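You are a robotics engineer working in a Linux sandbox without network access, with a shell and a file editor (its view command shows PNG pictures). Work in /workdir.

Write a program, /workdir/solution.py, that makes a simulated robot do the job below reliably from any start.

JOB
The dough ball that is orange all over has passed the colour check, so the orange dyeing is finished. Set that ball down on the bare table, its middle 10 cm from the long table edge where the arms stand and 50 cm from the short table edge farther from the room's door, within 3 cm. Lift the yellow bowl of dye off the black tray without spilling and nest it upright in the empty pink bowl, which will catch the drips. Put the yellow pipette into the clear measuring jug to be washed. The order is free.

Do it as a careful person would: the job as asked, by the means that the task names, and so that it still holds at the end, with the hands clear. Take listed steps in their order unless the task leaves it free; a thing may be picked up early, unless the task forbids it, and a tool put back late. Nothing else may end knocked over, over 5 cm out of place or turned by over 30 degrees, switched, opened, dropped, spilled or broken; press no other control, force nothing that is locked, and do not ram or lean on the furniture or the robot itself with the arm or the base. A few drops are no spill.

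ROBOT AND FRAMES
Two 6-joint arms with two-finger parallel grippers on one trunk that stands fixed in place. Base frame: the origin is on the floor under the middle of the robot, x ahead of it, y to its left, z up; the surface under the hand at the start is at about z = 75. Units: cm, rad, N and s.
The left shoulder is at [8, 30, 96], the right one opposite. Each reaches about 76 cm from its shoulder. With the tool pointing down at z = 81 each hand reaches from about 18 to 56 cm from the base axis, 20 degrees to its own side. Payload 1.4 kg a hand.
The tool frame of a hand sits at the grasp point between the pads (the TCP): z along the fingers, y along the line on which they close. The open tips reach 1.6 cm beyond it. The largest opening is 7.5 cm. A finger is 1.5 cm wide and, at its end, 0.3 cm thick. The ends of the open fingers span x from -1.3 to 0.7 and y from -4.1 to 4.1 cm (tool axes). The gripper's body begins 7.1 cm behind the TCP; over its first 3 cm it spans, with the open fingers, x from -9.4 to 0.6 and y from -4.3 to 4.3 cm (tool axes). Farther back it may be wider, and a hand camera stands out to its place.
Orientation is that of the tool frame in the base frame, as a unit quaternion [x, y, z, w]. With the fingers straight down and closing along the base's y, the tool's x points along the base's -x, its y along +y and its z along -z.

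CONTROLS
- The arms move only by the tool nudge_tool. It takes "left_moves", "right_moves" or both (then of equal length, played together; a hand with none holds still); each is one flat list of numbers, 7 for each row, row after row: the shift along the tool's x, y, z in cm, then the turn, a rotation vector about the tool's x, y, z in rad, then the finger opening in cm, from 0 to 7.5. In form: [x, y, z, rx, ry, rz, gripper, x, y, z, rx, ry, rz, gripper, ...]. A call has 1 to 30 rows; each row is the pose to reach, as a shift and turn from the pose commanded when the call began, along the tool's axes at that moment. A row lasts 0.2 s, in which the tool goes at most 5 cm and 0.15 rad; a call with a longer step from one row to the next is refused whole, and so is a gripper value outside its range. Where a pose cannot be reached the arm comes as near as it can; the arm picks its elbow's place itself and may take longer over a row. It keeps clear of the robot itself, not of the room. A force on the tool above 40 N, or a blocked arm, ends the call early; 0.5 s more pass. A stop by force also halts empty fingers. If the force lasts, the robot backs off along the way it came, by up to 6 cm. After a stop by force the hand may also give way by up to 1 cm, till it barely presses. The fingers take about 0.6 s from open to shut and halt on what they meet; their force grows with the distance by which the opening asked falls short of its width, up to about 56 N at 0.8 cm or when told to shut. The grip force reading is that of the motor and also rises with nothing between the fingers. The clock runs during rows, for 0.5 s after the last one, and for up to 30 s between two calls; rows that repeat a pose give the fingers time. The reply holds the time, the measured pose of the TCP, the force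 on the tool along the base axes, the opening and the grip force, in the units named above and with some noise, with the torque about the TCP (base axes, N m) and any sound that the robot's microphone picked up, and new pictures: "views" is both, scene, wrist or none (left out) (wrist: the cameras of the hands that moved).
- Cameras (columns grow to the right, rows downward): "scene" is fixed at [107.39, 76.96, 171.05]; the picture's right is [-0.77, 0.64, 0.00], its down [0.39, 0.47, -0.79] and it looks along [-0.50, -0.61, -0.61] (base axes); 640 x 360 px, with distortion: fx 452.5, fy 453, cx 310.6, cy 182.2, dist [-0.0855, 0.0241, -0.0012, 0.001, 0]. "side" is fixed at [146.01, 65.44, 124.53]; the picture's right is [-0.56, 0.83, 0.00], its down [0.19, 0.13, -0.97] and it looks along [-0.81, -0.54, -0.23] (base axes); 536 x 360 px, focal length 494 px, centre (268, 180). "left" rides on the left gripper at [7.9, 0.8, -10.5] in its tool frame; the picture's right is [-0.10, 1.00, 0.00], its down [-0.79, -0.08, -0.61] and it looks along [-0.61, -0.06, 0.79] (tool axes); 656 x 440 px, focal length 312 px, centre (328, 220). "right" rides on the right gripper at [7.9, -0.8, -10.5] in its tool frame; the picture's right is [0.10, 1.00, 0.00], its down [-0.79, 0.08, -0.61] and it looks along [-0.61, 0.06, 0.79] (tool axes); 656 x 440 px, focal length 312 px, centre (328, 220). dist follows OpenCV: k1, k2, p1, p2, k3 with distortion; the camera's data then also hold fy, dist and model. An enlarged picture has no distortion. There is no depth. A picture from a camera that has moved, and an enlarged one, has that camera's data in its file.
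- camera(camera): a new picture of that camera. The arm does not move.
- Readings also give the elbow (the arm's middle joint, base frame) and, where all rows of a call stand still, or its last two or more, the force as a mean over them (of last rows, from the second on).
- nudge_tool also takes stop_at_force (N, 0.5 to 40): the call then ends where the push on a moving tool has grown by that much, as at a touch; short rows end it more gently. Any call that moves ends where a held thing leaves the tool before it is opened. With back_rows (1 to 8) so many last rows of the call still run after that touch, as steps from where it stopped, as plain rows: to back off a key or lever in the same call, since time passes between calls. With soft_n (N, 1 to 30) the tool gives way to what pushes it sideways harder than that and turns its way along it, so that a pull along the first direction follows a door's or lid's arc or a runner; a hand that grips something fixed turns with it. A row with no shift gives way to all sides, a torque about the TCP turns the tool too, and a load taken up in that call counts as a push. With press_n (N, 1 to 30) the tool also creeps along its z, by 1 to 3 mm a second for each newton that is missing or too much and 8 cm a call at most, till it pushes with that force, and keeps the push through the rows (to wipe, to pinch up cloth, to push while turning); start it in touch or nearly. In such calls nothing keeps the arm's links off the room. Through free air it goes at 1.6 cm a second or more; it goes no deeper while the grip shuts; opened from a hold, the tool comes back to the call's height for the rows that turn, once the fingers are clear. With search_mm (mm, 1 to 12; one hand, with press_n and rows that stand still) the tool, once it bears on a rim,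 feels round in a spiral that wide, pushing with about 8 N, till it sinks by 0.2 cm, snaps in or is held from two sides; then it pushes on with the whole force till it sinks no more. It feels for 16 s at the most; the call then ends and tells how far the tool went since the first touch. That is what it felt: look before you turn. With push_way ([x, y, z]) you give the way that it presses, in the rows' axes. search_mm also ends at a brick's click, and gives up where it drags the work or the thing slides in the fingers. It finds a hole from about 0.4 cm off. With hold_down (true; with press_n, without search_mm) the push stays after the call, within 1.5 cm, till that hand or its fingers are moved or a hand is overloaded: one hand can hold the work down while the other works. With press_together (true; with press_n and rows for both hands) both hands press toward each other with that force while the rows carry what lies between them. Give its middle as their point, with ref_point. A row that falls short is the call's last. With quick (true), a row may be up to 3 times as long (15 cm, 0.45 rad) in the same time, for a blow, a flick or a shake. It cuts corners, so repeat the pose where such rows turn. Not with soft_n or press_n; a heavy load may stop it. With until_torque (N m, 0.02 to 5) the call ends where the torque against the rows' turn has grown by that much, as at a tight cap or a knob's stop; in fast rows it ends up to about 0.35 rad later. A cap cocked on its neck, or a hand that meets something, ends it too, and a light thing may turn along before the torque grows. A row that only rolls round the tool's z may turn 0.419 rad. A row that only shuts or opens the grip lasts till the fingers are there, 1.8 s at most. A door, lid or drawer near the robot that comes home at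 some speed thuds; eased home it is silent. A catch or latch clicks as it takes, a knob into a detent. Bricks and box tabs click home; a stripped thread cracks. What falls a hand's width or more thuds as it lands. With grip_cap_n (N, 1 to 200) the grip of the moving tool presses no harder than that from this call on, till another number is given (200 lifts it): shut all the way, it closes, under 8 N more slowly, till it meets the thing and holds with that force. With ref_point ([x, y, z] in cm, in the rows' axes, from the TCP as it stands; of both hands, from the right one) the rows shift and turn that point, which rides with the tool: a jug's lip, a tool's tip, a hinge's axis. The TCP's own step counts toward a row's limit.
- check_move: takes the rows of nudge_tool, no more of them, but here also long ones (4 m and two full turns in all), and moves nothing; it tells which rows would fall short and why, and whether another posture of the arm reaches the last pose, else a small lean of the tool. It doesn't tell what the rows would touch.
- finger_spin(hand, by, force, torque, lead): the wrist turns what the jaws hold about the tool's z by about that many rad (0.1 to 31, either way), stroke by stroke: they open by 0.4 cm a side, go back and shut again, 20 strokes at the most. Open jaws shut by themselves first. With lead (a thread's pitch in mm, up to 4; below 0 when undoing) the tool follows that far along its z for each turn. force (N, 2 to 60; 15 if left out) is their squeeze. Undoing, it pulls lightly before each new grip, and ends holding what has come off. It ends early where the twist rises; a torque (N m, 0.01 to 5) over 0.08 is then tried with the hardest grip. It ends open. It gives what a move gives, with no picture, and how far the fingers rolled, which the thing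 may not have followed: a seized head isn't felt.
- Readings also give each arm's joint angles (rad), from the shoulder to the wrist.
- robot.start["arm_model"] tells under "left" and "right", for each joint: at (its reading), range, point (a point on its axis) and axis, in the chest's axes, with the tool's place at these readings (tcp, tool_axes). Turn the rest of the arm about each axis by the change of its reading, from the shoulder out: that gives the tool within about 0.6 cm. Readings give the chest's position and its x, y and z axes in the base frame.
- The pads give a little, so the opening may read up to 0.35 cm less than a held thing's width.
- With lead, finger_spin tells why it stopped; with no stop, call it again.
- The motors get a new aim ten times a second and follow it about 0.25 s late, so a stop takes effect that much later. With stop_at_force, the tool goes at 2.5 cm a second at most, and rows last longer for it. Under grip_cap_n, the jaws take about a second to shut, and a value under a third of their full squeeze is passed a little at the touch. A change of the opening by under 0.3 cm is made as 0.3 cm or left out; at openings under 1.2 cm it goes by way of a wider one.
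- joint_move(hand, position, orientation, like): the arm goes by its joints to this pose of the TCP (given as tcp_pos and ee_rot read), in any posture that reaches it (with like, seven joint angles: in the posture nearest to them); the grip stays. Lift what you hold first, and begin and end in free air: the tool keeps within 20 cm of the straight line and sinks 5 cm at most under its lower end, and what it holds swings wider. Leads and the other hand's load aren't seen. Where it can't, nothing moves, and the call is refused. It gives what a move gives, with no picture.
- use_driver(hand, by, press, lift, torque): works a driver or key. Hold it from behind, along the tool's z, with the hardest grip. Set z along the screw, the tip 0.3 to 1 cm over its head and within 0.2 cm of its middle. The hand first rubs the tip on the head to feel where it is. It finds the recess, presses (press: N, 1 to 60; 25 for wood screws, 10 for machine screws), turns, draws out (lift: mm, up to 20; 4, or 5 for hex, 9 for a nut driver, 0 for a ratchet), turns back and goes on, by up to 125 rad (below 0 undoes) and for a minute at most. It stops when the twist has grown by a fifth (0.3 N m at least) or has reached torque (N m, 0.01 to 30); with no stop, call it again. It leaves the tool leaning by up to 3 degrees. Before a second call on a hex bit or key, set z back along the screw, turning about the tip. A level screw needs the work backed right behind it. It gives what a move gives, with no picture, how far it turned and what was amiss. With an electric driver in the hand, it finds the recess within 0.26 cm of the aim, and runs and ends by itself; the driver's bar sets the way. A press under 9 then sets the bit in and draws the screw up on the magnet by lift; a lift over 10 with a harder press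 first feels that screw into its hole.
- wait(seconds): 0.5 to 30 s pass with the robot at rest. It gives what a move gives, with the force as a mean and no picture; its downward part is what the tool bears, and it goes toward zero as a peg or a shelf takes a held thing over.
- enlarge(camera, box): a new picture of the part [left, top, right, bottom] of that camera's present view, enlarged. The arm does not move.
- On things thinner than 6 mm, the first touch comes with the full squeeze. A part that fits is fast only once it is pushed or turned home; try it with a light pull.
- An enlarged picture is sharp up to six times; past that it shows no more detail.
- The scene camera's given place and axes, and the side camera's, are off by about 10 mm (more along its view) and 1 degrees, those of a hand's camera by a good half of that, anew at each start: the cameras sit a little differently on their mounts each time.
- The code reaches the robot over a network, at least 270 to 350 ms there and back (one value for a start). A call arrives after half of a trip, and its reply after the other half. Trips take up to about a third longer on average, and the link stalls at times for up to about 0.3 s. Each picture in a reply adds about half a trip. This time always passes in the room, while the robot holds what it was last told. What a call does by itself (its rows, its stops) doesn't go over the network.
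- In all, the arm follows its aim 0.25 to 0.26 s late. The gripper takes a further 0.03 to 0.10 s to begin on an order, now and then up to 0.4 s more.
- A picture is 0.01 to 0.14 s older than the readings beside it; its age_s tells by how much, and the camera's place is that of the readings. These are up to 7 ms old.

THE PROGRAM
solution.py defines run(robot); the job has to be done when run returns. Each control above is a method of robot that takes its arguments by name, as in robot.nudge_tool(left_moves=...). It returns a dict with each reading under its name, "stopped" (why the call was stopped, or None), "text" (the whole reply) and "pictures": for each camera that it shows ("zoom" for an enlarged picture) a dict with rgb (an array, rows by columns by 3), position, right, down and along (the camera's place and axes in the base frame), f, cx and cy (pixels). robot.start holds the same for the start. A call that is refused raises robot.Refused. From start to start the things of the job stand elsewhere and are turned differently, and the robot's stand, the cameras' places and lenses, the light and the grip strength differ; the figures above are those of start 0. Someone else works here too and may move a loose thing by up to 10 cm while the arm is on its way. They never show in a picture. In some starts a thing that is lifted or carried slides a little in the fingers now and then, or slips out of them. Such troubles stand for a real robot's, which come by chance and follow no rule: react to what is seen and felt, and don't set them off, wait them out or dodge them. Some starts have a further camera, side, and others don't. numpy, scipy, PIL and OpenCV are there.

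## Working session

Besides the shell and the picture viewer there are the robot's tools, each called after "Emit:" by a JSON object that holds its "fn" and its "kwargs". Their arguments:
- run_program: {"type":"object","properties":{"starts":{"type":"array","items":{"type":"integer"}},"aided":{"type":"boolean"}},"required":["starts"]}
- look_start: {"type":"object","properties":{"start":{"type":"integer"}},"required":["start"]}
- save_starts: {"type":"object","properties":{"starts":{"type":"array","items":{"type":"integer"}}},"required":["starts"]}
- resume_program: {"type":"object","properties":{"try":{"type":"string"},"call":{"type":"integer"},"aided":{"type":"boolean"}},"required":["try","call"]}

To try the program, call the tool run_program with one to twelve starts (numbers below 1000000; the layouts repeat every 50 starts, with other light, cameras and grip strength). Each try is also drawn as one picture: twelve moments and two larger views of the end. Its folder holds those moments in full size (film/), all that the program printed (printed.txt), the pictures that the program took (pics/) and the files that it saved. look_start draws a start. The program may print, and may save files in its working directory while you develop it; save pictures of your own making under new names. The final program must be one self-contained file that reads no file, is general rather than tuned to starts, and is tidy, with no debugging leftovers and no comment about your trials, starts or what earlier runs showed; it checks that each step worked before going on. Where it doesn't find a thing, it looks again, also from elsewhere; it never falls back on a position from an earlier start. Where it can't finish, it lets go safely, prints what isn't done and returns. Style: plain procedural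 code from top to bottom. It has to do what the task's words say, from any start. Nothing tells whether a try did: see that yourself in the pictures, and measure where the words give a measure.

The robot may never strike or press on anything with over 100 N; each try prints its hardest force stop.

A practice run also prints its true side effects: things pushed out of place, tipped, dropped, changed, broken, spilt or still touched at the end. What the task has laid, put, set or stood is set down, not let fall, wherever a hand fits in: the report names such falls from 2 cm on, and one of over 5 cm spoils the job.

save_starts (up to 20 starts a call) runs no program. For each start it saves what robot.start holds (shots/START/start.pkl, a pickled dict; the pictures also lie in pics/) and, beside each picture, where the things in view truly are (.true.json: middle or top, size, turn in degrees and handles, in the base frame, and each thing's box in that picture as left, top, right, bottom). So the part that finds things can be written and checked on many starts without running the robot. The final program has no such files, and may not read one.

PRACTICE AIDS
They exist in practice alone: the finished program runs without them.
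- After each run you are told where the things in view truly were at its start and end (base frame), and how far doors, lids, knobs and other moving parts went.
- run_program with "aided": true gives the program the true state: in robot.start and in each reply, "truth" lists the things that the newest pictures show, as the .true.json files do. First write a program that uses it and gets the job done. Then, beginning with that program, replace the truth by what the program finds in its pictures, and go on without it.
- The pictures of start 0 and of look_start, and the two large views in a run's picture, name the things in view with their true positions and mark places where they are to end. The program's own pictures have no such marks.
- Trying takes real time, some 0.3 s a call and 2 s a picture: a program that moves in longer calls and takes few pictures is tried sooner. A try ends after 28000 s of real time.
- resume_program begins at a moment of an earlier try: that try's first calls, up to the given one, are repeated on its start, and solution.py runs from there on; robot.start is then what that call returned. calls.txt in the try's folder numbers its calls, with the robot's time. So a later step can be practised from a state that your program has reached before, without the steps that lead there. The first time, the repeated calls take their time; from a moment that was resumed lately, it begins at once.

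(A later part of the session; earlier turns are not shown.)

Emit:
{"fn": "run_program", "kwargs": {"starts": [0,9]}}

```text
start 0: the program ran to its end; ended at 204 s after 158 calls; force stops 0; side effects: none; picture: runs/006_start0/film.png
truly, at the start (base frame, cm): all-orange dough ball middle [63.0, 20.0, 77.7], turned 90.0 degrees; craft table middle [102.0, 20.0, 37.5], turned 90.0 degrees; plastic bowl middle [66.0, 9.0, 78.0], turned 90.0 degrees; plastic bowl middle [46.2, 30.7, 77.7], turned 88.0 degrees; yellow pipette middle [45.0, 7.3, 75.5], turned -90.0 degrees; measuring jug middle [65.5, -20.0, 82.2], turned 0.0 degrees; scrap of dried leaf middle [50.8, 18.2, 75.2], turned 90.0 degrees; dark dried chickpea middle [51.3, 9.8, 75.3], turned 90.0 degrees; dark dried chickpea middle [50.1, 7.9, 75.4], turned 90.0 degrees; steel mixing bowl middle [57.0, -54.0, 80.2], turned 90.0 degrees; yellow pipette bulb middle [45.4, 1.9, 75.7], slid to -0.0 (shut 0.0, open 0.6); orange-dotted dough ball middle [70.5, 22.0, 77.4], turned 90.0 degrees; dark dried chickpea middle [59.4, -4.1, 75.4], turned 90.0 degrees; lid middle [47.5, 67.0, 86.1], turned 98.0 degrees; orange-flecked dough ball middle [72.5, 13.2, 77.4], turned 90.0 degrees; dye bottle middle [47.5, 67.0, 80.8], turned 98.0 degrees
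truly, at the end (base frame, cm): all-orange dough ball middle [63.0, 20.0, 77.7], turned 90.0 degrees; craft table middle [102.0, 20.0, 37.5], turned 90.0 degrees; plastic bowl middle [66.0, 9.0, 78.0], turned 90.0 degrees; plastic bowl middle [53.3, 35.0, 77.7], turned 91.0 degrees; yellow pipette middle [45.0, 7.3, 75.5], turned -90.0 degrees; measuring jug middle [65.5, -20.0, 82.2], turned 0.0 degrees; lid middle [47.5, 67.0, 86.1], turned 98.0 degrees; steel mixing bowl middle [57.0, -54.0, 80.2], turned 90.0 degrees; scrap of dried leaf middle [50.8, 18.2, 75.2], turned 90.0 degrees; dye bottle middle [47.5, 67.0, 80.8], turned 98.0 degrees; dark dried chickpea middle [51.3, 9.8, 75.3], turned 90.0 degrees; dark dried chickpea middle [50.1, 7.9, 75.4], turned 90.0 degrees
truly, parts that move: yellow pipette bulb slides from 0 (shut) to 6 (open) mm: -0 at the start, -0 to -0 on the way, -0 at the end

start 9: the program ran to its end; ended at 179 s after 88 calls; force stops 0; side effects: none; picture: runs/006_start9/film.png
truly, at the start (base frame, cm): all-orange dough ball middle [63.0, 20.0, 77.7], turned 90.0 degrees; craft table middle [102.0, 20.0, 37.5], turned 90.0 degrees; plastic bowl middle [66.0, 9.0, 78.0], turned 90.0 degrees; plastic bowl middle [45.3, 35.2, 77.7], turned -166.0 degrees; yellow pipette middle [46.7, -9.3, 75.5], turned -68.0 degrees; measuring jug middle [65.5, -20.0, 82.2], turned 0.0 degrees; scrap of dried leaf middle [50.8, 18.2, 75.2], turned 90.0 degrees; yellow pipette bulb middle [49.1, -14.2, 75.7], slid to -0.0 (shut 0.0, open 0.6); dark dried chickpea middle [51.3, 9.8, 75.3], turned 90.0 degrees; dark dried chickpea middle [50.1, 7.9, 75.4], turned 90.0 degrees; steel mixing bowl middle [57.0, -54.0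, 80.2], turned 90.0 degrees; orange-dotted dough ball middle [70.5, 22.0, 77.4], turned 90.0 degrees; dark dried chickpea middle [59.4, -4.1, 75.4], turned 90.0 degrees; lid middle [47.5, 67.0, 86.1], turned 98.0 degrees; orange-flecked dough ball middle [72.5, 13.2, 77.4], turned 90.0 degrees; dye bottle middle [47.5, 67.0, 80.8], turned 98.0 degrees
truly, at the end (base frame, cm): all-orange dough ball middle [63.0, 20.0, 77.7], turned 90.0 degrees; craft table middle [102.0, 20.0, 37.5], turned 90.0 degrees; plastic bowl middle [66.0, 9.0, 78.0], turned 90.0 degrees; plastic bowl middle [49.1, 28.8, 77.7], turned -169.0 degrees; yellow pipette middle [46.7, -9.3, 75.5], turned -68.0 degrees; measuring jug middle [65.5, -20.0, 82.2], turned 0.0 degrees; lid middle [47.5, 67.0, 86.1], turned 98.0 degrees; steel mixing bowl middle [57.0, -54.0, 80.2], turned 90.0 degrees; dye bottle middle [47.5, 67.0, 80.8], turned 98.0 degrees; scrap of dried leaf middle [50.8, 18.2, 75.2], turned 90.0 degrees; yellow pipette bulb middle [49.1, -14.2, 75.7], slid to -0.0 (shut 0.0, open 0.6); lid middle [48.7, 73.8, 86.1], turned 80.0 degrees; dye bottle middle [48.7, 73.8, 80.8], turned 80.0 degrees; dark dried chickpea middle [51.3, 9.8, 75.3], turned 90.0 degrees; dark dried chickpea middle [50.1, 7.9, 75.4], turned 90.0 degrees
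truly, parts that move: yellow pipette bulb slides from 0 (shut) to 6 (open) mm: -0 at the start, -0 to -0 on the way, -0 at the end
```

```bash
cd /workdir; ls; ls src tools runs; cat src/10_kin.py
```

```text
out
pics
runs
shots
solution.py
src
start0
tools
runs:
003_start0
004_start0
004_start3
005_start0
006_start0
006_start9

src:
10_kin.py
aided.py
kin0.py

tools:
ba.py
build_aided.sh
lib.py
mont.py
# ---------------------------------------------------------------- the arms

SIDE = {"left": 1.0, "right": -1.0}
UPPER_ARM, FOREARM, WRIST_LINK = 26.4, 25.22, 7.38
HAND_LENGTH, HAND_OFFSET = 16.66, 4.33
SHOULDER_Z = 96.0
LONGEST_STRETCH = 51.3


def unit(v):
    v = np.asarray(v, float)
    return v / np.linalg.norm(v, axis=-1, keepdims=True)


def dot(a, b):
    return np.sum(a * b, axis=-1)


def level(angle):
    """The horizontal unit vector at this bearing (degrees)."""
    a = np.radians(angle)
    return np.stack([np.cos(a), np.sin(a), np.zeros_like(a)], axis=-1)


def bearing(v):
    return np.degrees(np.arctan2(v[..., 1], v[..., 0]))


def turn(axis, angle):
    """Rotation matrices about one axis by these angles (degrees)."""
    angle = np.radians(np.asarray(angle, float))
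    vectors = angle.reshape(-1, 1) * np.asarray(axis, float)
    return Rotation.from_rotvec(vectors).as_matrix().reshape(angle.shape + (3, 3))


def tool_frame(heading, tilt, roll=0.0):
    """Fingers down, tilted toward the heading, and rolled about themselves."""
    return turn(UP, heading) @ turn([0, -1, 0], tilt) @ np.diag([-1.0, 1.0, -1.0]) @ turn(UP, roll)


def angle_between(frame_a, frame_b):
    return np.degrees(Rotation.from_matrix(frame_a.T @ frame_b).magnitude())


def arm_base(hand):
    return np.array([6.0, 30.0 * SIDE[hand], 0.0])


def heading_to(hand, point):
    return float(bearing(point - arm_base(hand)))


def combinations(*choices):
    return [g.ravel().astype(float) for g in np.meshgrid(*choices, indexing="ij")]


def posture(hand, tcp, frame):
    """Swing, stretch, rise, link pitch, wrist yaw and roll that give these tool poses."""
    fingers = frame[..., 2]
    wrist = tcp - HAND_LENGTH * fingers - HAND_OFFSET * frame[..., 0] - arm_base(hand)
    swing = bearing(wrist)
    ahead, aside = level(swing), level(swing + 90)
    link = np.arctan2(dot(fingers, ahead), -fingers[..., 2])
    out = dot(wrist, ahead) - 2.0 - WRIST_LINK * np.sin(link)
    high = wrist[..., 2] - SHOULDER_Z + WRIST_LINK * np.cos(link)
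    back = -np.cos(link)[..., None] * ahead - np.sin(link)[..., None] * UP
    roll = np.arctan2(dot(np.cross(back, frame[..., 0]), fingers), dot(back, frame[..., 0]))
    yaw = np.arcsin(np.clip(dot(fingers, aside), -1, 1))
    return np.stack([swing, np.hypot(out, high), np.degrees(np.arctan2(high, out)),
                     np.degrees(link), np.degrees(yaw), np.degrees(roll)], axis=-1)


def pose_of(hand, q):
    """The inverse of posture, for one posture."""
    swing, stretch, rise, link, yaw, roll = q
    frame = tool_frame(swing, link) @ turn([-1, 0, 0], yaw) @ turn(UP, roll)
    out = 2.0 + stretch * np.cos(np.radians(rise)) + WRIST_LINK * np.sin(np.radians(link))
    high = SHOULDER_Z + stretch * np.sin(np.radians(rise)) - WRIST_LINK * np.cos(np.radians(link))
    wrist = arm_base(hand) + out * level(swing) + high * UP
    return wrist + HAND_LENGTH * frame[:, 2] + HAND_OFFSET * frame[:, 0], frame


def reach_margin(hand, tcp, frame):
    """How far these poses are from the arm's limits; about cm, below zero is out of reach."""
    swing, stretch, rise, link, yaw, roll = np.moveaxis(posture(hand, tcp, frame), -1, 0)
    s = np.clip(stretch, 5.0, UPPER_ARM + FOREARM - 0.01)
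    forearm = rise - np.degrees(np.arccos((s * s + FOREARM ** 2 - UPPER_ARM ** 2) / (2 * s * FOREARM)))
    pitch = forearm + 90.0 - link - 14.1
    return np.min([LONGEST_STRETCH - stretch, stretch - 20.0, (87.0 - np.abs(pitch)) / 3,
                   (80.0 - np.abs(yaw)) / 3, (117.0 - np.abs(roll)) / 3, (75.0 - np.abs(swing)) / 3], axis=0)


def hand_outline(hand, opening):
    """Points on the fingers, the gripper's body and the camera, in tool axes."""
    points = []
    for z, thick, back in [(1.6, 0.3, -1.0), (0.6, 0.4, -1.3), (-0.4, 0.55, -1.6), (-1.4, 0.8, -2.1),
                           (-2.4, 1.15, -2.7), (-3.4, 1.5, -3.5), (-4.4, 1.85, -4.6), (-5.4, 2.15, -6.2)]:
        for side in (-1, 1):
            points += [(0.7, side * opening / 2, z), (0.7, side * (opening / 2 + thick), z),
                       (back, side * (opening / 2 + 0.6 * thick), z)]
    half = max(4.6, opening / 2 + 2.5)
    for z in (-6.5, -10.0):
        points += [(x, y, z) for x in np.linspace(-9.4, 0.6, 6) for y in (-half, half)]
        points += [(x, y, z) for x in (-9.4, 0.6) for y in np.linspace(-half, half, 7)[1:-1]]
    for z in (-13.0, -17.0):
        points += [(-HAND_OFFSET + 3.2 * np.cos(a), 3.2 * np.sin(a), z) for a in np.arange(6) * np.pi / 3]
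    y = 0.9 * SIDE[hand]
    points += [(x, y, -11.7) for x in (1.0, 3.0, 5.0, 7.0)]
    points += [(9.1 + dx, y + dy, -12.1 + dz) for dy in (-1.2, 1.2)
               for dx, dz in [(1.7, 0.2), (-1.7, -0.2), (-0.2, 1.7), (0.2, -1.7)]]
    return np.array(points)


def hand_points(hand, tcp, frame, opening):
    """The hand's outline and the wrist motor in the base frame, for many poses."""
    points = tcp[:, None] + np.einsum("nij,mj->nmi", frame, hand_outline(hand, opening))
    q = posture(hand, tcp, frame)
    wrist = tcp - HAND_LENGTH * frame[..., 2] - HAND_OFFSET * frame[..., 0]
    motor = np.array([(x, y, z) for x in (-6.5, -10.0) for y, z in [(0, 3.4), (2.9, 1.7), (-2.9, 1.7)]])
    return np.concatenate([points, wrist[:, None] + np.einsum("nij,mj->nmi", tool_frame(q[:, 0], q[:, 3]), motor)], axis=1)


def room(hand, tcp, frame, opening, obstacles):
    """The least distance from the hand to the obstacles, and from all but its fingers to the table."""
    points = hand_points(hand, tcp, frame, opening)
    distance = obstacles.query(points, distance_upper_bound=4.0)[0].min(axis=1)
    return np.minimum(np.minimum(distance, 4.0), points[:, 48:, 2].min(axis=1) - TABLE_Z - 0.5)


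def ease_of(hand, poses, opening, obstacles):
    """For many candidates, each a series of poses: the worst of reach margin and room."""
    reach = np.min([reach_margin(hand, tcp, frame) for tcp, frame in poses], axis=0)
    ease = np.minimum(1.5 * reach, 4.0)
    for tcp, frame in poses:
        alive = ease > 0
        if alive.any():
            ease[alive] = np.minimum(ease[alive], room(hand, tcp[alive], frame[alive], opening, obstacles))
    return ease
```

```bash
cd /workdir; cat src/aided.py; cat tools/build_aided.sh; cat tools/lib.py; cat tools/mont.py
```

```text
import types, pickle, numpy as np
from scipy.spatial.transform import Rotation
from scipy.spatial import cKDTree
UP=np.array([0,0,1.]); TABLE_Z=75
#KIN
def ring(c,r,z,step=0.6):
    a=np.arange(0,360,np.degrees(step/r)); return np.array([c[0],c[1],z])+r*level(a)
def bowl(c,z0): return np.vstack([ring(c,4.2+1.65*h/5.5,z0+h) for h in np.linspace(1,5.5,6)])
def jug(c): return np.vstack([ring(c,5.3+0.7*h/14.5,75+h) for h in np.linspace(1,14.5,18)]+[np.array([[c[0]-7.1,c[1]+y,89.5] for y in (-.7,0,.7)]),np.array([[c[0]+x,c[1],z] for x in (7,8,9,10) for z in np.arange(79,89.5,1)])])
def sphere(c): return np.vstack([ring(c,2.55*np.cos(e),c[2]+2.3*np.sin(e)) for e in np.linspace(-.3,1.4,6)])
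def tray(o):
    V=np.array([(72,-12),(58,3),(55.5,10),(54.7,17),(55,23),(56.3,29.5),(70,45)],float)+o[:2]; out=[]
    for a,b in zip(V,V[1:]):
        n=unit([b[1]-a[1],a[0]-b[0]])
        for t in np.arange(0,1,0.6/np.linalg.norm(b-a)):
            for d,z in((0,76),(0,77.2),(0,78.3),(.7,79),(1.5,79.2),(2.3,78.8),(3,77.7),(3.7,76.5)): out.append([*(a+t*(b-a)+d*n),z])
    return np.array(out)
def balls(o): return np.vstack([sphere(np.array(c)+o) for c in ((70.5,22,77.4),(72.5,13.2,77.4),(73,2.1,77.6),(77.2,14.9,77.5))])
def log(w,*a):
    w.log.write(' '.join(str(np.round(x,2)) if isinstance(x,(np.ndarray,float)) else str(x) for x in a)+'\n'); w.log.flush()
def learn(w):
    for t in w.now.get('truth',[]):
        n=t['name']; c=np.array(t['centre'],float)
        if n=='plastic bowl': n='yellow' if t['size'][0]>11.75 else 'pink'
        if n in w.t and np.linalg.norm(w.t[n]['c']-c)>0.25: log(w,'   MOVED',n,w.t[n]['c'],c,t.get('yaw'),t.get('tilt'))
        w.t[n]=dict(t,c=c)
def pose(w,h): return np.array(w.now[h+'_tcp_pos']),Rotation.from_quat(w.now[h+'_ee_rot']).as_matrix()
def play(w,h,poses,opening=None,views='none',**opt):
    if opening is not None: w.opening[h]=opening
    for k in range(0,len(poses),30):
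        P0,R0=w.command[h]; rows=[]
        for P,R in poses[k:k+30]: rows+=[*(R0.T@(P-P0)),*Rotation.from_matrix(R0.T@R).as_rotvec(),w.opening[h]]
        v=views if k+30>=len(poses) else 'none'
        w.now=w.robot.nudge_tool(**{h+'_moves':[float(v) for v in rows]},views=v,**opt)
        w.command[h]=(P,R); Pm,Rm=pose(w,h); r=w.now
        extra=[l for l in r['text'].split('\n') if not l.startswith(('time','left_','right_','chest','left joints','right joints'))]
        log(w,r['time'],h[0],len(rows)//7,'at',Pm,'lag',Pm-P,np.round(np.degrees(Rotation.from_matrix(Rm@R.T).as_rotvec()),1),'D',round(posture(h,P,R)[1],1),'F',r[h+'_force'],'gap',r[h+'_finger_gap'],r[h+'_grasp_force'],r['stopped'] or '',extra or '', list(r['pictures']) or '')
        learn(w)
        if r['pictures']: w.keep.append(dict(r,hand=h))
        if r['stopped'] or 'out of reach' in r['text']:
            w.command[h]=(Pm,Rm); return False
    return True
def ramp(n):
    t=np.arange(1,n+1)/n; return t*t*(3-2*t)
def line(start,end,speed):
    (P0,R0),(P1,R1)=start,end; rv=Rotation.from_matrix(R0.T@R1).as_rotvec()
    n=int(np.ceil(max(2,1.5*np.linalg.norm(P1-P0)/(0.2*speed),1.5*np.linalg.norm(rv)/min(0.13,0.008*speed))))
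    return [(P0+s*(P1-P0),R0@Rotation.from_rotvec(s*rv).as_matrix()) for s in ramp(n)]
def aim(w,h,P,R):
    (Pc,Rc),(Pm,Rm)=w.command[h],pose(w,h)
    return P+Pc-Pm,Rc@Rm.T@R
def move(w,h,P,R,speed=8,opening=None,lag=True,**opt):
    return play(w,h,line(w.command[h],aim(w,h,P,R) if lag else (P,R),speed),opening,**opt)
def settle(w,h,P,R,speed=5,**opt):
    for i in range(3):
        move(w,h,P,R,speed,**opt); Pm,Rm=pose(w,h)
        log(w,'      miss',Pm-P,angle_between(Rm,R))
        if np.linalg.norm(Pm-P)<0.2: break
def swing(w,h,P,R,opening=None,**opt):
    q0,q1=posture(h,*w.command[h]),posture(h,P,R)
    for n in range(4,120):
        poses=[pose_of(h,q0+s*(q1-q0)) for s in ramp(n)]; a=[w.command[h]]+poses
        if all(np.linalg.norm(u[0]-v[0])<4.5 and angle_between(u[1],v[1])<8 for u,v in zip(a,a[1:])): break
    return play(w,h,poses,opening,**opt)
def grip(w,h,opening,rows=4,**opt): return play(w,h,[w.command[h]]*rows,opening,**opt)
def obstacles(w,skip=()):
    o=w.o; S=[tray(o),balls(o),jug(w.t['measuring jug']['c']-[1.5,0,0])]
    for n in ('yellow','pink'):
        if n not in skip: S.append(bowl(w.t[n]['c'],w.t[n]['c'][2]-2.72))
    if 'ball' not in skip: S.append(sphere(w.t['all-orange dough ball']['c']))
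    return cKDTree(np.vstack(S))
def park(w,h):
    swing(w,h,arm_base(h)+27*level(20*SIDE[h])+98*UP,tool_frame(20*SIDE[h],10))
def pipette(w,ends):
    h='right'; t=w.t['yellow pipette']; c=t['c']; b=level(float(t['yaw'])); J=w.t['measuring jug']['c']*[1,1,0]-[1.5,0,0]
    ob=obstacles(w); best=None
    for end,hold in ends:
        d=b if end=='bulb' else -b
        be,ga=combinations(np.arange(0,36,5),[-10,-5,0,5,10])
        F=turn(d,ga)@tool_frame(bearing(-d),-be); G=c+d*(7.4-hold)
        P=G-F@np.array([-0.4,0,1.2]); P[:,2]+=75.0-hand_points(h,P,F,0.8)[:,:6,2].min(1)
        e=ease_of(h,[(P,F),(P+6*UP,F)],2.8,ob)
        sc=np.minimum(e,1.5)+0.03*be-0.04*np.abs(ga); i=np.where(e>0.7,sc,-9).argmax()
        log(w,'pip',end,hold,'beta',be[i],ga[i],'ease',e[i])
        if e[i]>0.7 and best is None: best=(P[i],F[i],F[i].T@(c+7.4*d-P[i]),F[i].T@d)
    if best is None: return
    P,F,E,D=best
    hd,ti,off,lift=combinations(heading_to(h,J)+np.arange(-30,31,10),np.arange(25,71,5),np.arange(-3,3.1,1),[0,0.5,1,1.5,2])
    G=tool_frame(hd,ti); low=J+off[:,None]*level(hd)+(75.7+lift[:,None])*UP; Q=low-G@E
    e=ease_of(h,[(Q,G)],2.2,ob); top=low-14.8*G@D
    wall=np.minimum(5.9-np.linalg.norm((top-J)[:,:2],axis=1),5.2-np.abs(off))-0.5
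    sc=np.minimum(np.minimum(e,wall),1.3)-0.25*lift-0.05*np.maximum(wall-1,0); i=sc.argmax()
    log(w,'jug',hd[i],ti[i],off[i],lift[i],'ease',e[i],wall[i],'lean',np.degrees(np.arccos(-(G[i]@D)[2])))
    Q,G0=Q[i],G[i]
    for x in range(0,40,5):
        G1=tool_frame(hd[i],ti[i]+x); Q1=J+91.5*UP-G1@E
        if reach_margin(h,Q1,G1)>0.8: break
    swing(w,h,P+9*UP,F,2.8,views='both'); settle(w,h,P+2*UP,F,views='none'); 
    move(w,h,P-1.0*UP,F,2,stop_at_force=6,views='wrist'); log(w,'  want',P)
    grip(w,h,0,6,grip_cap_n=w.cap,views='wrist')
    move(w,h,P+8*UP,F,views='both')
    S=J-19*level(hd[i])+102*UP
    swing(w,h,S,tool_frame(hd[i],30),views='wrist'); swing(w,h,Q1,G1,views='both'); settle(w,h,Q1,G1)
    move(w,h,Q+2*UP,G0); settle(w,h,Q,G0,3); grip(w,h,0,1,views='both'); w.robot.camera(camera='side')
    grip(w,h,2.2,5,views='both')
    move(w,h,Q-7*G0[:,2]+3*UP,G0,views='both'); park(w,h)
def ball(w,h,dest):
    B=w.t['all-orange dough ball']['c']; ob=obstacles(w,['ball']); hold=np.array([-0.3,0,0.3]); best=(-9,)
    for ti in range(10,51,5):
        out=[]
        for X in (B,dest):
            hd=heading_to(h,X)+np.arange(-60.,61,10); F=tool_frame(hd,ti); P=X-F@hold
            e=ease_of(h,[(P,F),(P-3*F[...,2],F),(P+6*UP,F)],7.3,ob); sc=np.minimum(e,2)-0.003*np.abs(np.arange(-60.,61,10)); i=sc.argmax(); out.append((sc[i],P[i],F[i]))
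        s=min(out[0][0],out[1][0])-0.01*ti
        if s>best[0]: best=(s,ti,out)
    (_,P,F),(_,Q,G)=best[2]; log(w,'ball plan',best[0],best[1],P,Q)
    swing(w,h,P-5*F[:,2]+6*UP,F,7.3,views='both'); settle(w,h,P-4*F[:,2]+0.5*UP,F); grip(w,h,7.3,1,views='wrist')
    P=w.t['all-orange dough ball']['c']-F@hold
    settle(w,h,P,F); grip(w,h,0,8,grip_cap_n=4.5,views='wrist')
    move(w,h,P+6.5*UP,F,views='wrist'); move(w,h,Q+6.5*UP,G,12,views='both'); settle(w,h,Q+1.5*UP,G); settle(w,h,Q,G,3)
    grip(w,h,0,1,views='wrist'); grip(w,h,7.3,4,views='wrist'); move(w,h,Q-4*G[:,2]+5*UP,G,views='both'); park(w,h)
def nest(w):
    h='left'; Y=w.t['yellow']['c']*[1,1,0]; K=w.t['pink']['c']*[1,1,0]
    an,ex,le,sd=combinations(heading_to(h,Y)+np.arange(-90,91,10),[0,3,6,9,12],np.arange(-40,41,10),[-90,90])
    F=tool_frame(an,16.7+ex,sd)@turn([0,1,0],le); P=Y+80.8*UP-5.8*level(an)+0.2*tool_frame(an,16.7)[...,2]
    e=ease_of(h,[(P,F),(P+6.5*UP,F)],2.6,obstacles(w,['yellow']))
    i=(np.minimum(e,1.4)-0.04*ex-0.01*np.abs(le)).argmax(); log(w,'bowl',an[i],ex[i],le[i],sd[i],e[i]); P,F=P[i],F[i]
    rot=np.arange(-60.,61,10); T=turn(UP,rot); G=T@F; Q=K+T@(P-Y)+0.9*UP
    e=ease_of(h,[(Q,G),(Q+6*UP,G),((P+Q)/2+6*UP,turn(UP,rot/2)@F)],2.6,obstacles(w,['yellow','pink'])); i=(np.minimum(e,3)-0.01*np.abs(rot)).argmax(); Q,G=Q[i],G[i]; log(w,'  put',rot[i],e[i])
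    swing(w,h,P+7*UP,F,2.6,views='both'); settle(w,h,P-3*F[:,2],F); grip(w,h,2.6,1,views='wrist'); settle(w,h,P,F,3); grip(w,h,2.6,1,views='wrist')
    grip(w,h,0,8,grip_cap_n=200,views='both'); move(w,h,P+1.5*UP,F,2,views='both'); move(w,h,P+7*UP,F,3,views='both'); w.robot.camera(camera='side')
    move(w,h,Q+6*UP,G,8,views='both'); settle(w,h,Q+3*UP,G,3); grip(w,h,0,1,views='wrist');settle(w,h,Q,G,2); grip(w,h,0,1,views='both'); w.robot.camera(camera='side')
    grip(w,h,1.6,4,views='wrist'); move(w,h,Q-5*G[:,2],G,4,views='both'); move(w,h,Q-5*G[:,2]+5*UP,G); park(w,h)
def run(robot):
    w=types.SimpleNamespace(robot=robot,now=robot.start,log=open('log.txt','w'),t={},opening={'left':7.5,'right':7.5},keep=[dict(robot.start,hand='left')],cap=10)
    w.command={h:pose(w,h) for h in SIDE}; learn(w); w.o=(w.t['craft table']['c']-[102,20,0])*[1,1,0]
    for h in SIDE: move(w,h,pose(w,h)[0]+6*UP,tool_frame(0,0),views='wrist'); park(w,h)
    pipette(w,[('bulb',11.0),('tip',12.6)])
    ball(w,'left',np.array([46+w.o[0],0,77.4])); ball(w,'right',np.array([50,-22,77.4])+w.o)
    nest(w); grip(w,'left',7.5,1,views='both')
    pickle.dump(w.keep,open('log.pkl','wb'))
cd /workdir; python3 - <<'P'
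s=open('src/aided.py').read().replace('#KIN',open('src/10_kin.py').read()); open('solution.py','w').write(s)
P
import json,pickle,cv2,numpy as np,os,glob
from scipy.spatial.transform import Rotation as Rot
def loadpic(path):
    p=json.load(open(path[:-4]+'.json'))
    for k in ('position','right','down','along','dist'):
        if k in p: p[k]=np.array(p[k],float)
    p['rgb']=cv2.imread(path)[:,:,::-1].copy()
    return p
def proj(p,X):
    d=np.atleast_2d(np.array(X,float))-p['position']
    z=d@p['along']; x=d@p['right']/z; y=d@p['down']/z
    if 'dist' in p:
        k1,k2,p1,p2,k3=p['dist']; r2=x*x+y*y; s=1+k1*r2+k2*r2**2+k3*r2**3
        x,y=x*s+2*p1*x*y+p2*(r2+2*x*x), y*s+p1*(r2+2*y*y)+2*p2*x*y
    return np.c_[x*p['f']+p['cx'],y*p.get('fy',p['f'])+p['cy']]
def truth(s,cam='scene'):
    return json.load(open(f'/workdir/shots/{s}/pics/000_{cam}.true.json'))['things']
def start(s):
    return pickle.load(open(f'/workdir/shots/{s}/start.pkl','rb'))
def ortho(p,z,x0,x1,y0,y1,S=10):
    xs,ys=np.meshgrid(np.arange(x0*S,x1*S)/S,np.arange(y0*S,y1*S)/S,indexing='ij')
    P=np.c_[xs.ravel(),ys.ravel(),np.full(xs.size,float(z))]
    uv=(proj(p,P)-0.5).astype(np.float32); uv[(P-p['position'])@p['along']<1]=-1
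    return cv2.remap(p['rgb'],uv[:,0].reshape(xs.shape),uv[:,1].reshape(xs.shape),cv2.INTER_LINEAR)
def grid(im,x0,x1,y0,y1,S=10,step=5):
    im=im.copy()
    for x in range(x0,x1,step):
        for y in range(y0,y1,step): cv2.circle(im,((y-y0)*S,(x-x0)*S),1,(0,255,0),-1)
        cv2.putText(im,str(x),(0,(x-x0)*S+4),0,0.35,(255,255,255))
    for y in range(y0,y1,10): cv2.putText(im,str(y),((y-y0)*S,im.shape[0]-3),0,0.35,(255,255,255))
    return im
import sys, cv2, numpy as np
def mont(files, out, cols=3, scale=1.0, labels=None):
    ims=[]
    for i,f in enumerate(files):
        im=cv2.imread(f) if isinstance(f,str) else f.copy()
        if im is None: im=np.zeros((100,100,3),np.uint8)
        if scale!=1: im=cv2.resize(im,None,fx=scale,fy=scale,interpolation=cv2.INTER_AREA if scale<1 else cv2.INTER_CUBIC)
        lab=labels[i] if labels else (f[-30:] if isinstance(f,str) else str(i))
        cv2.putText(im,lab,(3,14),cv2.FONT_HERSHEY_SIMPLEX,0.45,(0,255,255),1)
        ims.append(im)
    h=max(i.shape[0] for i in ims); w=max(i.shape[1] for i in ims)
    rows=(len(ims)+cols-1)//cols
    M=np.zeros((rows*h,cols*w,3),np.uint8)
    for k,im in enumerate(ims):
        r,c=divmod(k,cols); M[r*h:r*h+im.shape[0],c*w:c*w+im.shape[1]]=im
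    cv2.imwrite(out,M)
if __name__=='__main__':
    mont(sys.argv[4:],sys.argv[1],int(sys.argv[2]),float(sys.argv[3]))
```

```bash
cd /workdir; cat solution.py | tail -60; python3 - <<'P'
import pickle,numpy as np
d,chk=pickle.load(open('runs/006_start0/data.pkl','rb'))
print(len(d),len(chk))
for P,F,t in chk[:3]: print(P,t[:400])
P
```

```text
    S=J-19*level(hd[i])+102*UP
    swing(w,h,S,tool_frame(hd[i],30),views='wrist'); swing(w,h,Q1,G1,views='both'); settle(w,h,Q1,G1)
    move(w,h,Q+2*UP,G0); settle(w,h,Q,G0,3); grip(w,h,0,1,views='both'); w.robot.camera(camera='side')
    grip(w,h,2.2,5,views='both')
    move(w,h,Q-7*G0[:,2]+3*UP,G0,views='both'); park(w,h)
def ball(w,h,dest):
    B=w.t['all-orange dough ball']['c']; ob=obstacles(w,['ball']); hold=np.array([-0.3,0,0.3]); best=(-9,)
    for ti in range(10,51,5):
        out=[]
        for X in (B,dest):
            hd=heading_to(h,X)+np.arange(-60.,61,10); F=tool_frame(hd,ti); P=X-F@hold
            e=ease_of(h,[(P,F),(P-3*F[...,2],F),(P+6*UP,F)],7.3,ob); sc=np.minimum(e,2)-0.003*np.abs(np.arange(-60.,61,10)); i=sc.argmax(); out.append((sc[i],P[i],F[i]))
        s=min(out[0][0],out[1][0])-0.01*ti
        if s>best[0]: best=(s,ti,out)
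    (_,P,F),(_,Q,G)=best[2]; log(w,'ball plan',best[0],best[1],P,Q)
    swing(w,h,P-5*F[:,2]+6*UP,F,7.3,views='both'); settle(w,h,P-4*F[:,2]+0.5*UP,F); grip(w,h,7.3,1,views='wrist')
    P=w.t['all-orange dough ball']['c']-F@hold
    settle(w,h,P,F); grip(w,h,0,8,grip_cap_n=4.5,views='wrist')
    move(w,h,P+6.5*UP,F,views='wrist'); move(w,h,Q+6.5*UP,G,12,views='both'); settle(w,h,Q+1.5*UP,G); settle(w,h,Q,G,3)
    grip(w,h,0,1,views='wrist'); grip(w,h,7.3,4,views='wrist'); move(w,h,Q-4*G[:,2]+5*UP,G,views='both'); park(w,h)
def nest(w):
    h='left'; Y=w.t['yellow']['c']*[1,1,0]; K=w.t['pink']['c']*[1,1,0]
    an,ex,le,sd=combinations(heading_to(h,Y)+np.arange(-90,91,10),[0,3,6,9,12],np.arange(-40,41,10),[-90,90])
    F=tool_frame(an,16.7+ex,sd)@turn([0,1,0],le); P=Y+80.8*UP-5.8*level(an)+0.2*tool_frame(an,16.7)[...,2]
    e=ease_of(h,[(P,F),(P+6.5*UP,F)],2.6,obstacles(w,['yellow']))
    i=(np.minimum(e,1.4)-0.04*ex-0.01*np.abs(le)).argmax(); log(w,'bowl',an[i],ex[i],le[i],sd[i],e[i]); P,F=P[i],F[i]
    rot=np.arange(-60.,61,10); T=turn(UP,rot); G=T@F; Q=K+T@(P-Y)+0.9*UP
    e=ease_of(h,[(Q,G),(Q+6*UP,G),((P+Q)/2+6*UP,turn(UP,rot/2)@F)],2.6,obstacles(w,['yellow','pink'])); i=(np.minimum(e,3)-0.01*np.abs(rot)).argmax(); Q,G=Q[i],G[i]; log(w,'  put',rot[i],e[i])
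    swing(w,h,P+7*UP,F,2.6,views='both'); settle(w,h,P-3*F[:,2],F); grip(w,h,2.6,1,views='wrist'); settle(w,h,P,F,3); grip(w,h,2.6,1,views='wrist')
    grip(w,h,0,8,grip_cap_n=200,views='both'); move(w,h,P+1.5*UP,F,2,views='both'); move(w,h,P+7*UP,F,3,views='both'); w.robot.camera(camera='side')
    move(w,h,Q+6*UP,G,8,views='both'); settle(w,h,Q+3*UP,G,3); grip(w,h,0,1,views='wrist');settle(w,h,Q,G,2); grip(w,h,0,1,views='both'); w.robot.camera(camera='side')
    grip(w,h,1.6,4,views='wrist'); move(w,h,Q-5*G[:,2],G,4,views='both'); move(w,h,Q-5*G[:,2]+5*UP,G); park(w,h)

def run(robot):
    w=types.SimpleNamespace(robot=robot,now=robot.start,log=open('log.txt','w'),t={},opening={'left':7.5,'right':7.5},keep=[],cap=10)
    w.command={h:pose(w,h) for h in SIDE}; rng=np.random.default_rng(1); data=[]; chk=[]
    for h in SIDE: move(w,h,pose(w,h)[0]+6*UP,tool_frame(0,0)); park(w,h)
    for h in SIDE:
        for k in range(5):
            while True:
                az=rng.uniform(-25,10)*SIDE[h] if h=='left' else rng.uniform(25,40); P=arm_base(h)+rng.uniform(34,58)*level(az)+89*UP
                F=tool_frame(az+rng.uniform(-30,30),rng.uniform(10,40),rng.choice([0,0,90,-90]))
                if reach_margin(h,P,F)>1.8: break
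            swing(w,h,P,F)
            for j in range(7):
                while True:
                    d=unit(rng.normal(size=3))*rng.choice([0.4,1,2.5,4]); Q=w.command[h][0]+d
                    if np.linalg.norm(Q-P)<4 and reach_margin(h,Q,F)>0.5: break
                a=w.command[h]; m0=w.now[h+'_joint angles']; path=line(a,(Q,F),rng.choice([3,6])); play(w,h,path)
                data.append((h,[a]+path,m0,w.now[h+'_joint angles'],pose(w,h),w.now[h+'_force']))
        park(w,h)
    h='left'; P0,R0=w.command[h]
    for k in range(70 if robot.start['left_tcp_pos'][0]>39.75 else 0):
        while True:
            az=rng.uniform(-25,20); P=arm_base(h)+rng.uniform(22,40 if k<45 else 70)*level(az)+rng.uniform(78,88)*UP
            F=tool_frame(az+rng.uniform(-70,70),rng.uniform(10,45),rng.uniform(-110,110)); D=posture(h,P,F)[1]
            if (k<45 and 15<D<30) or (k>=45 and 50<D<51.8): break
        r=robot.check_move(left_moves=[float(v) for v in [*(R0.T@(P-P0)),*Rotation.from_matrix(R0.T@F).as_rotvec(),7.5]])
        chk.append((P,F,r['text']))
    pickle.dump((data,chk),open('data.pkl','wb'))
70 70
[34.11043818 26.57411086 87.74134429] every row is in reach
[35.77274849 32.95320667 82.16419949] every row is in reach
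[34.270045   23.33423261 83.33326175] every row is in reach
```

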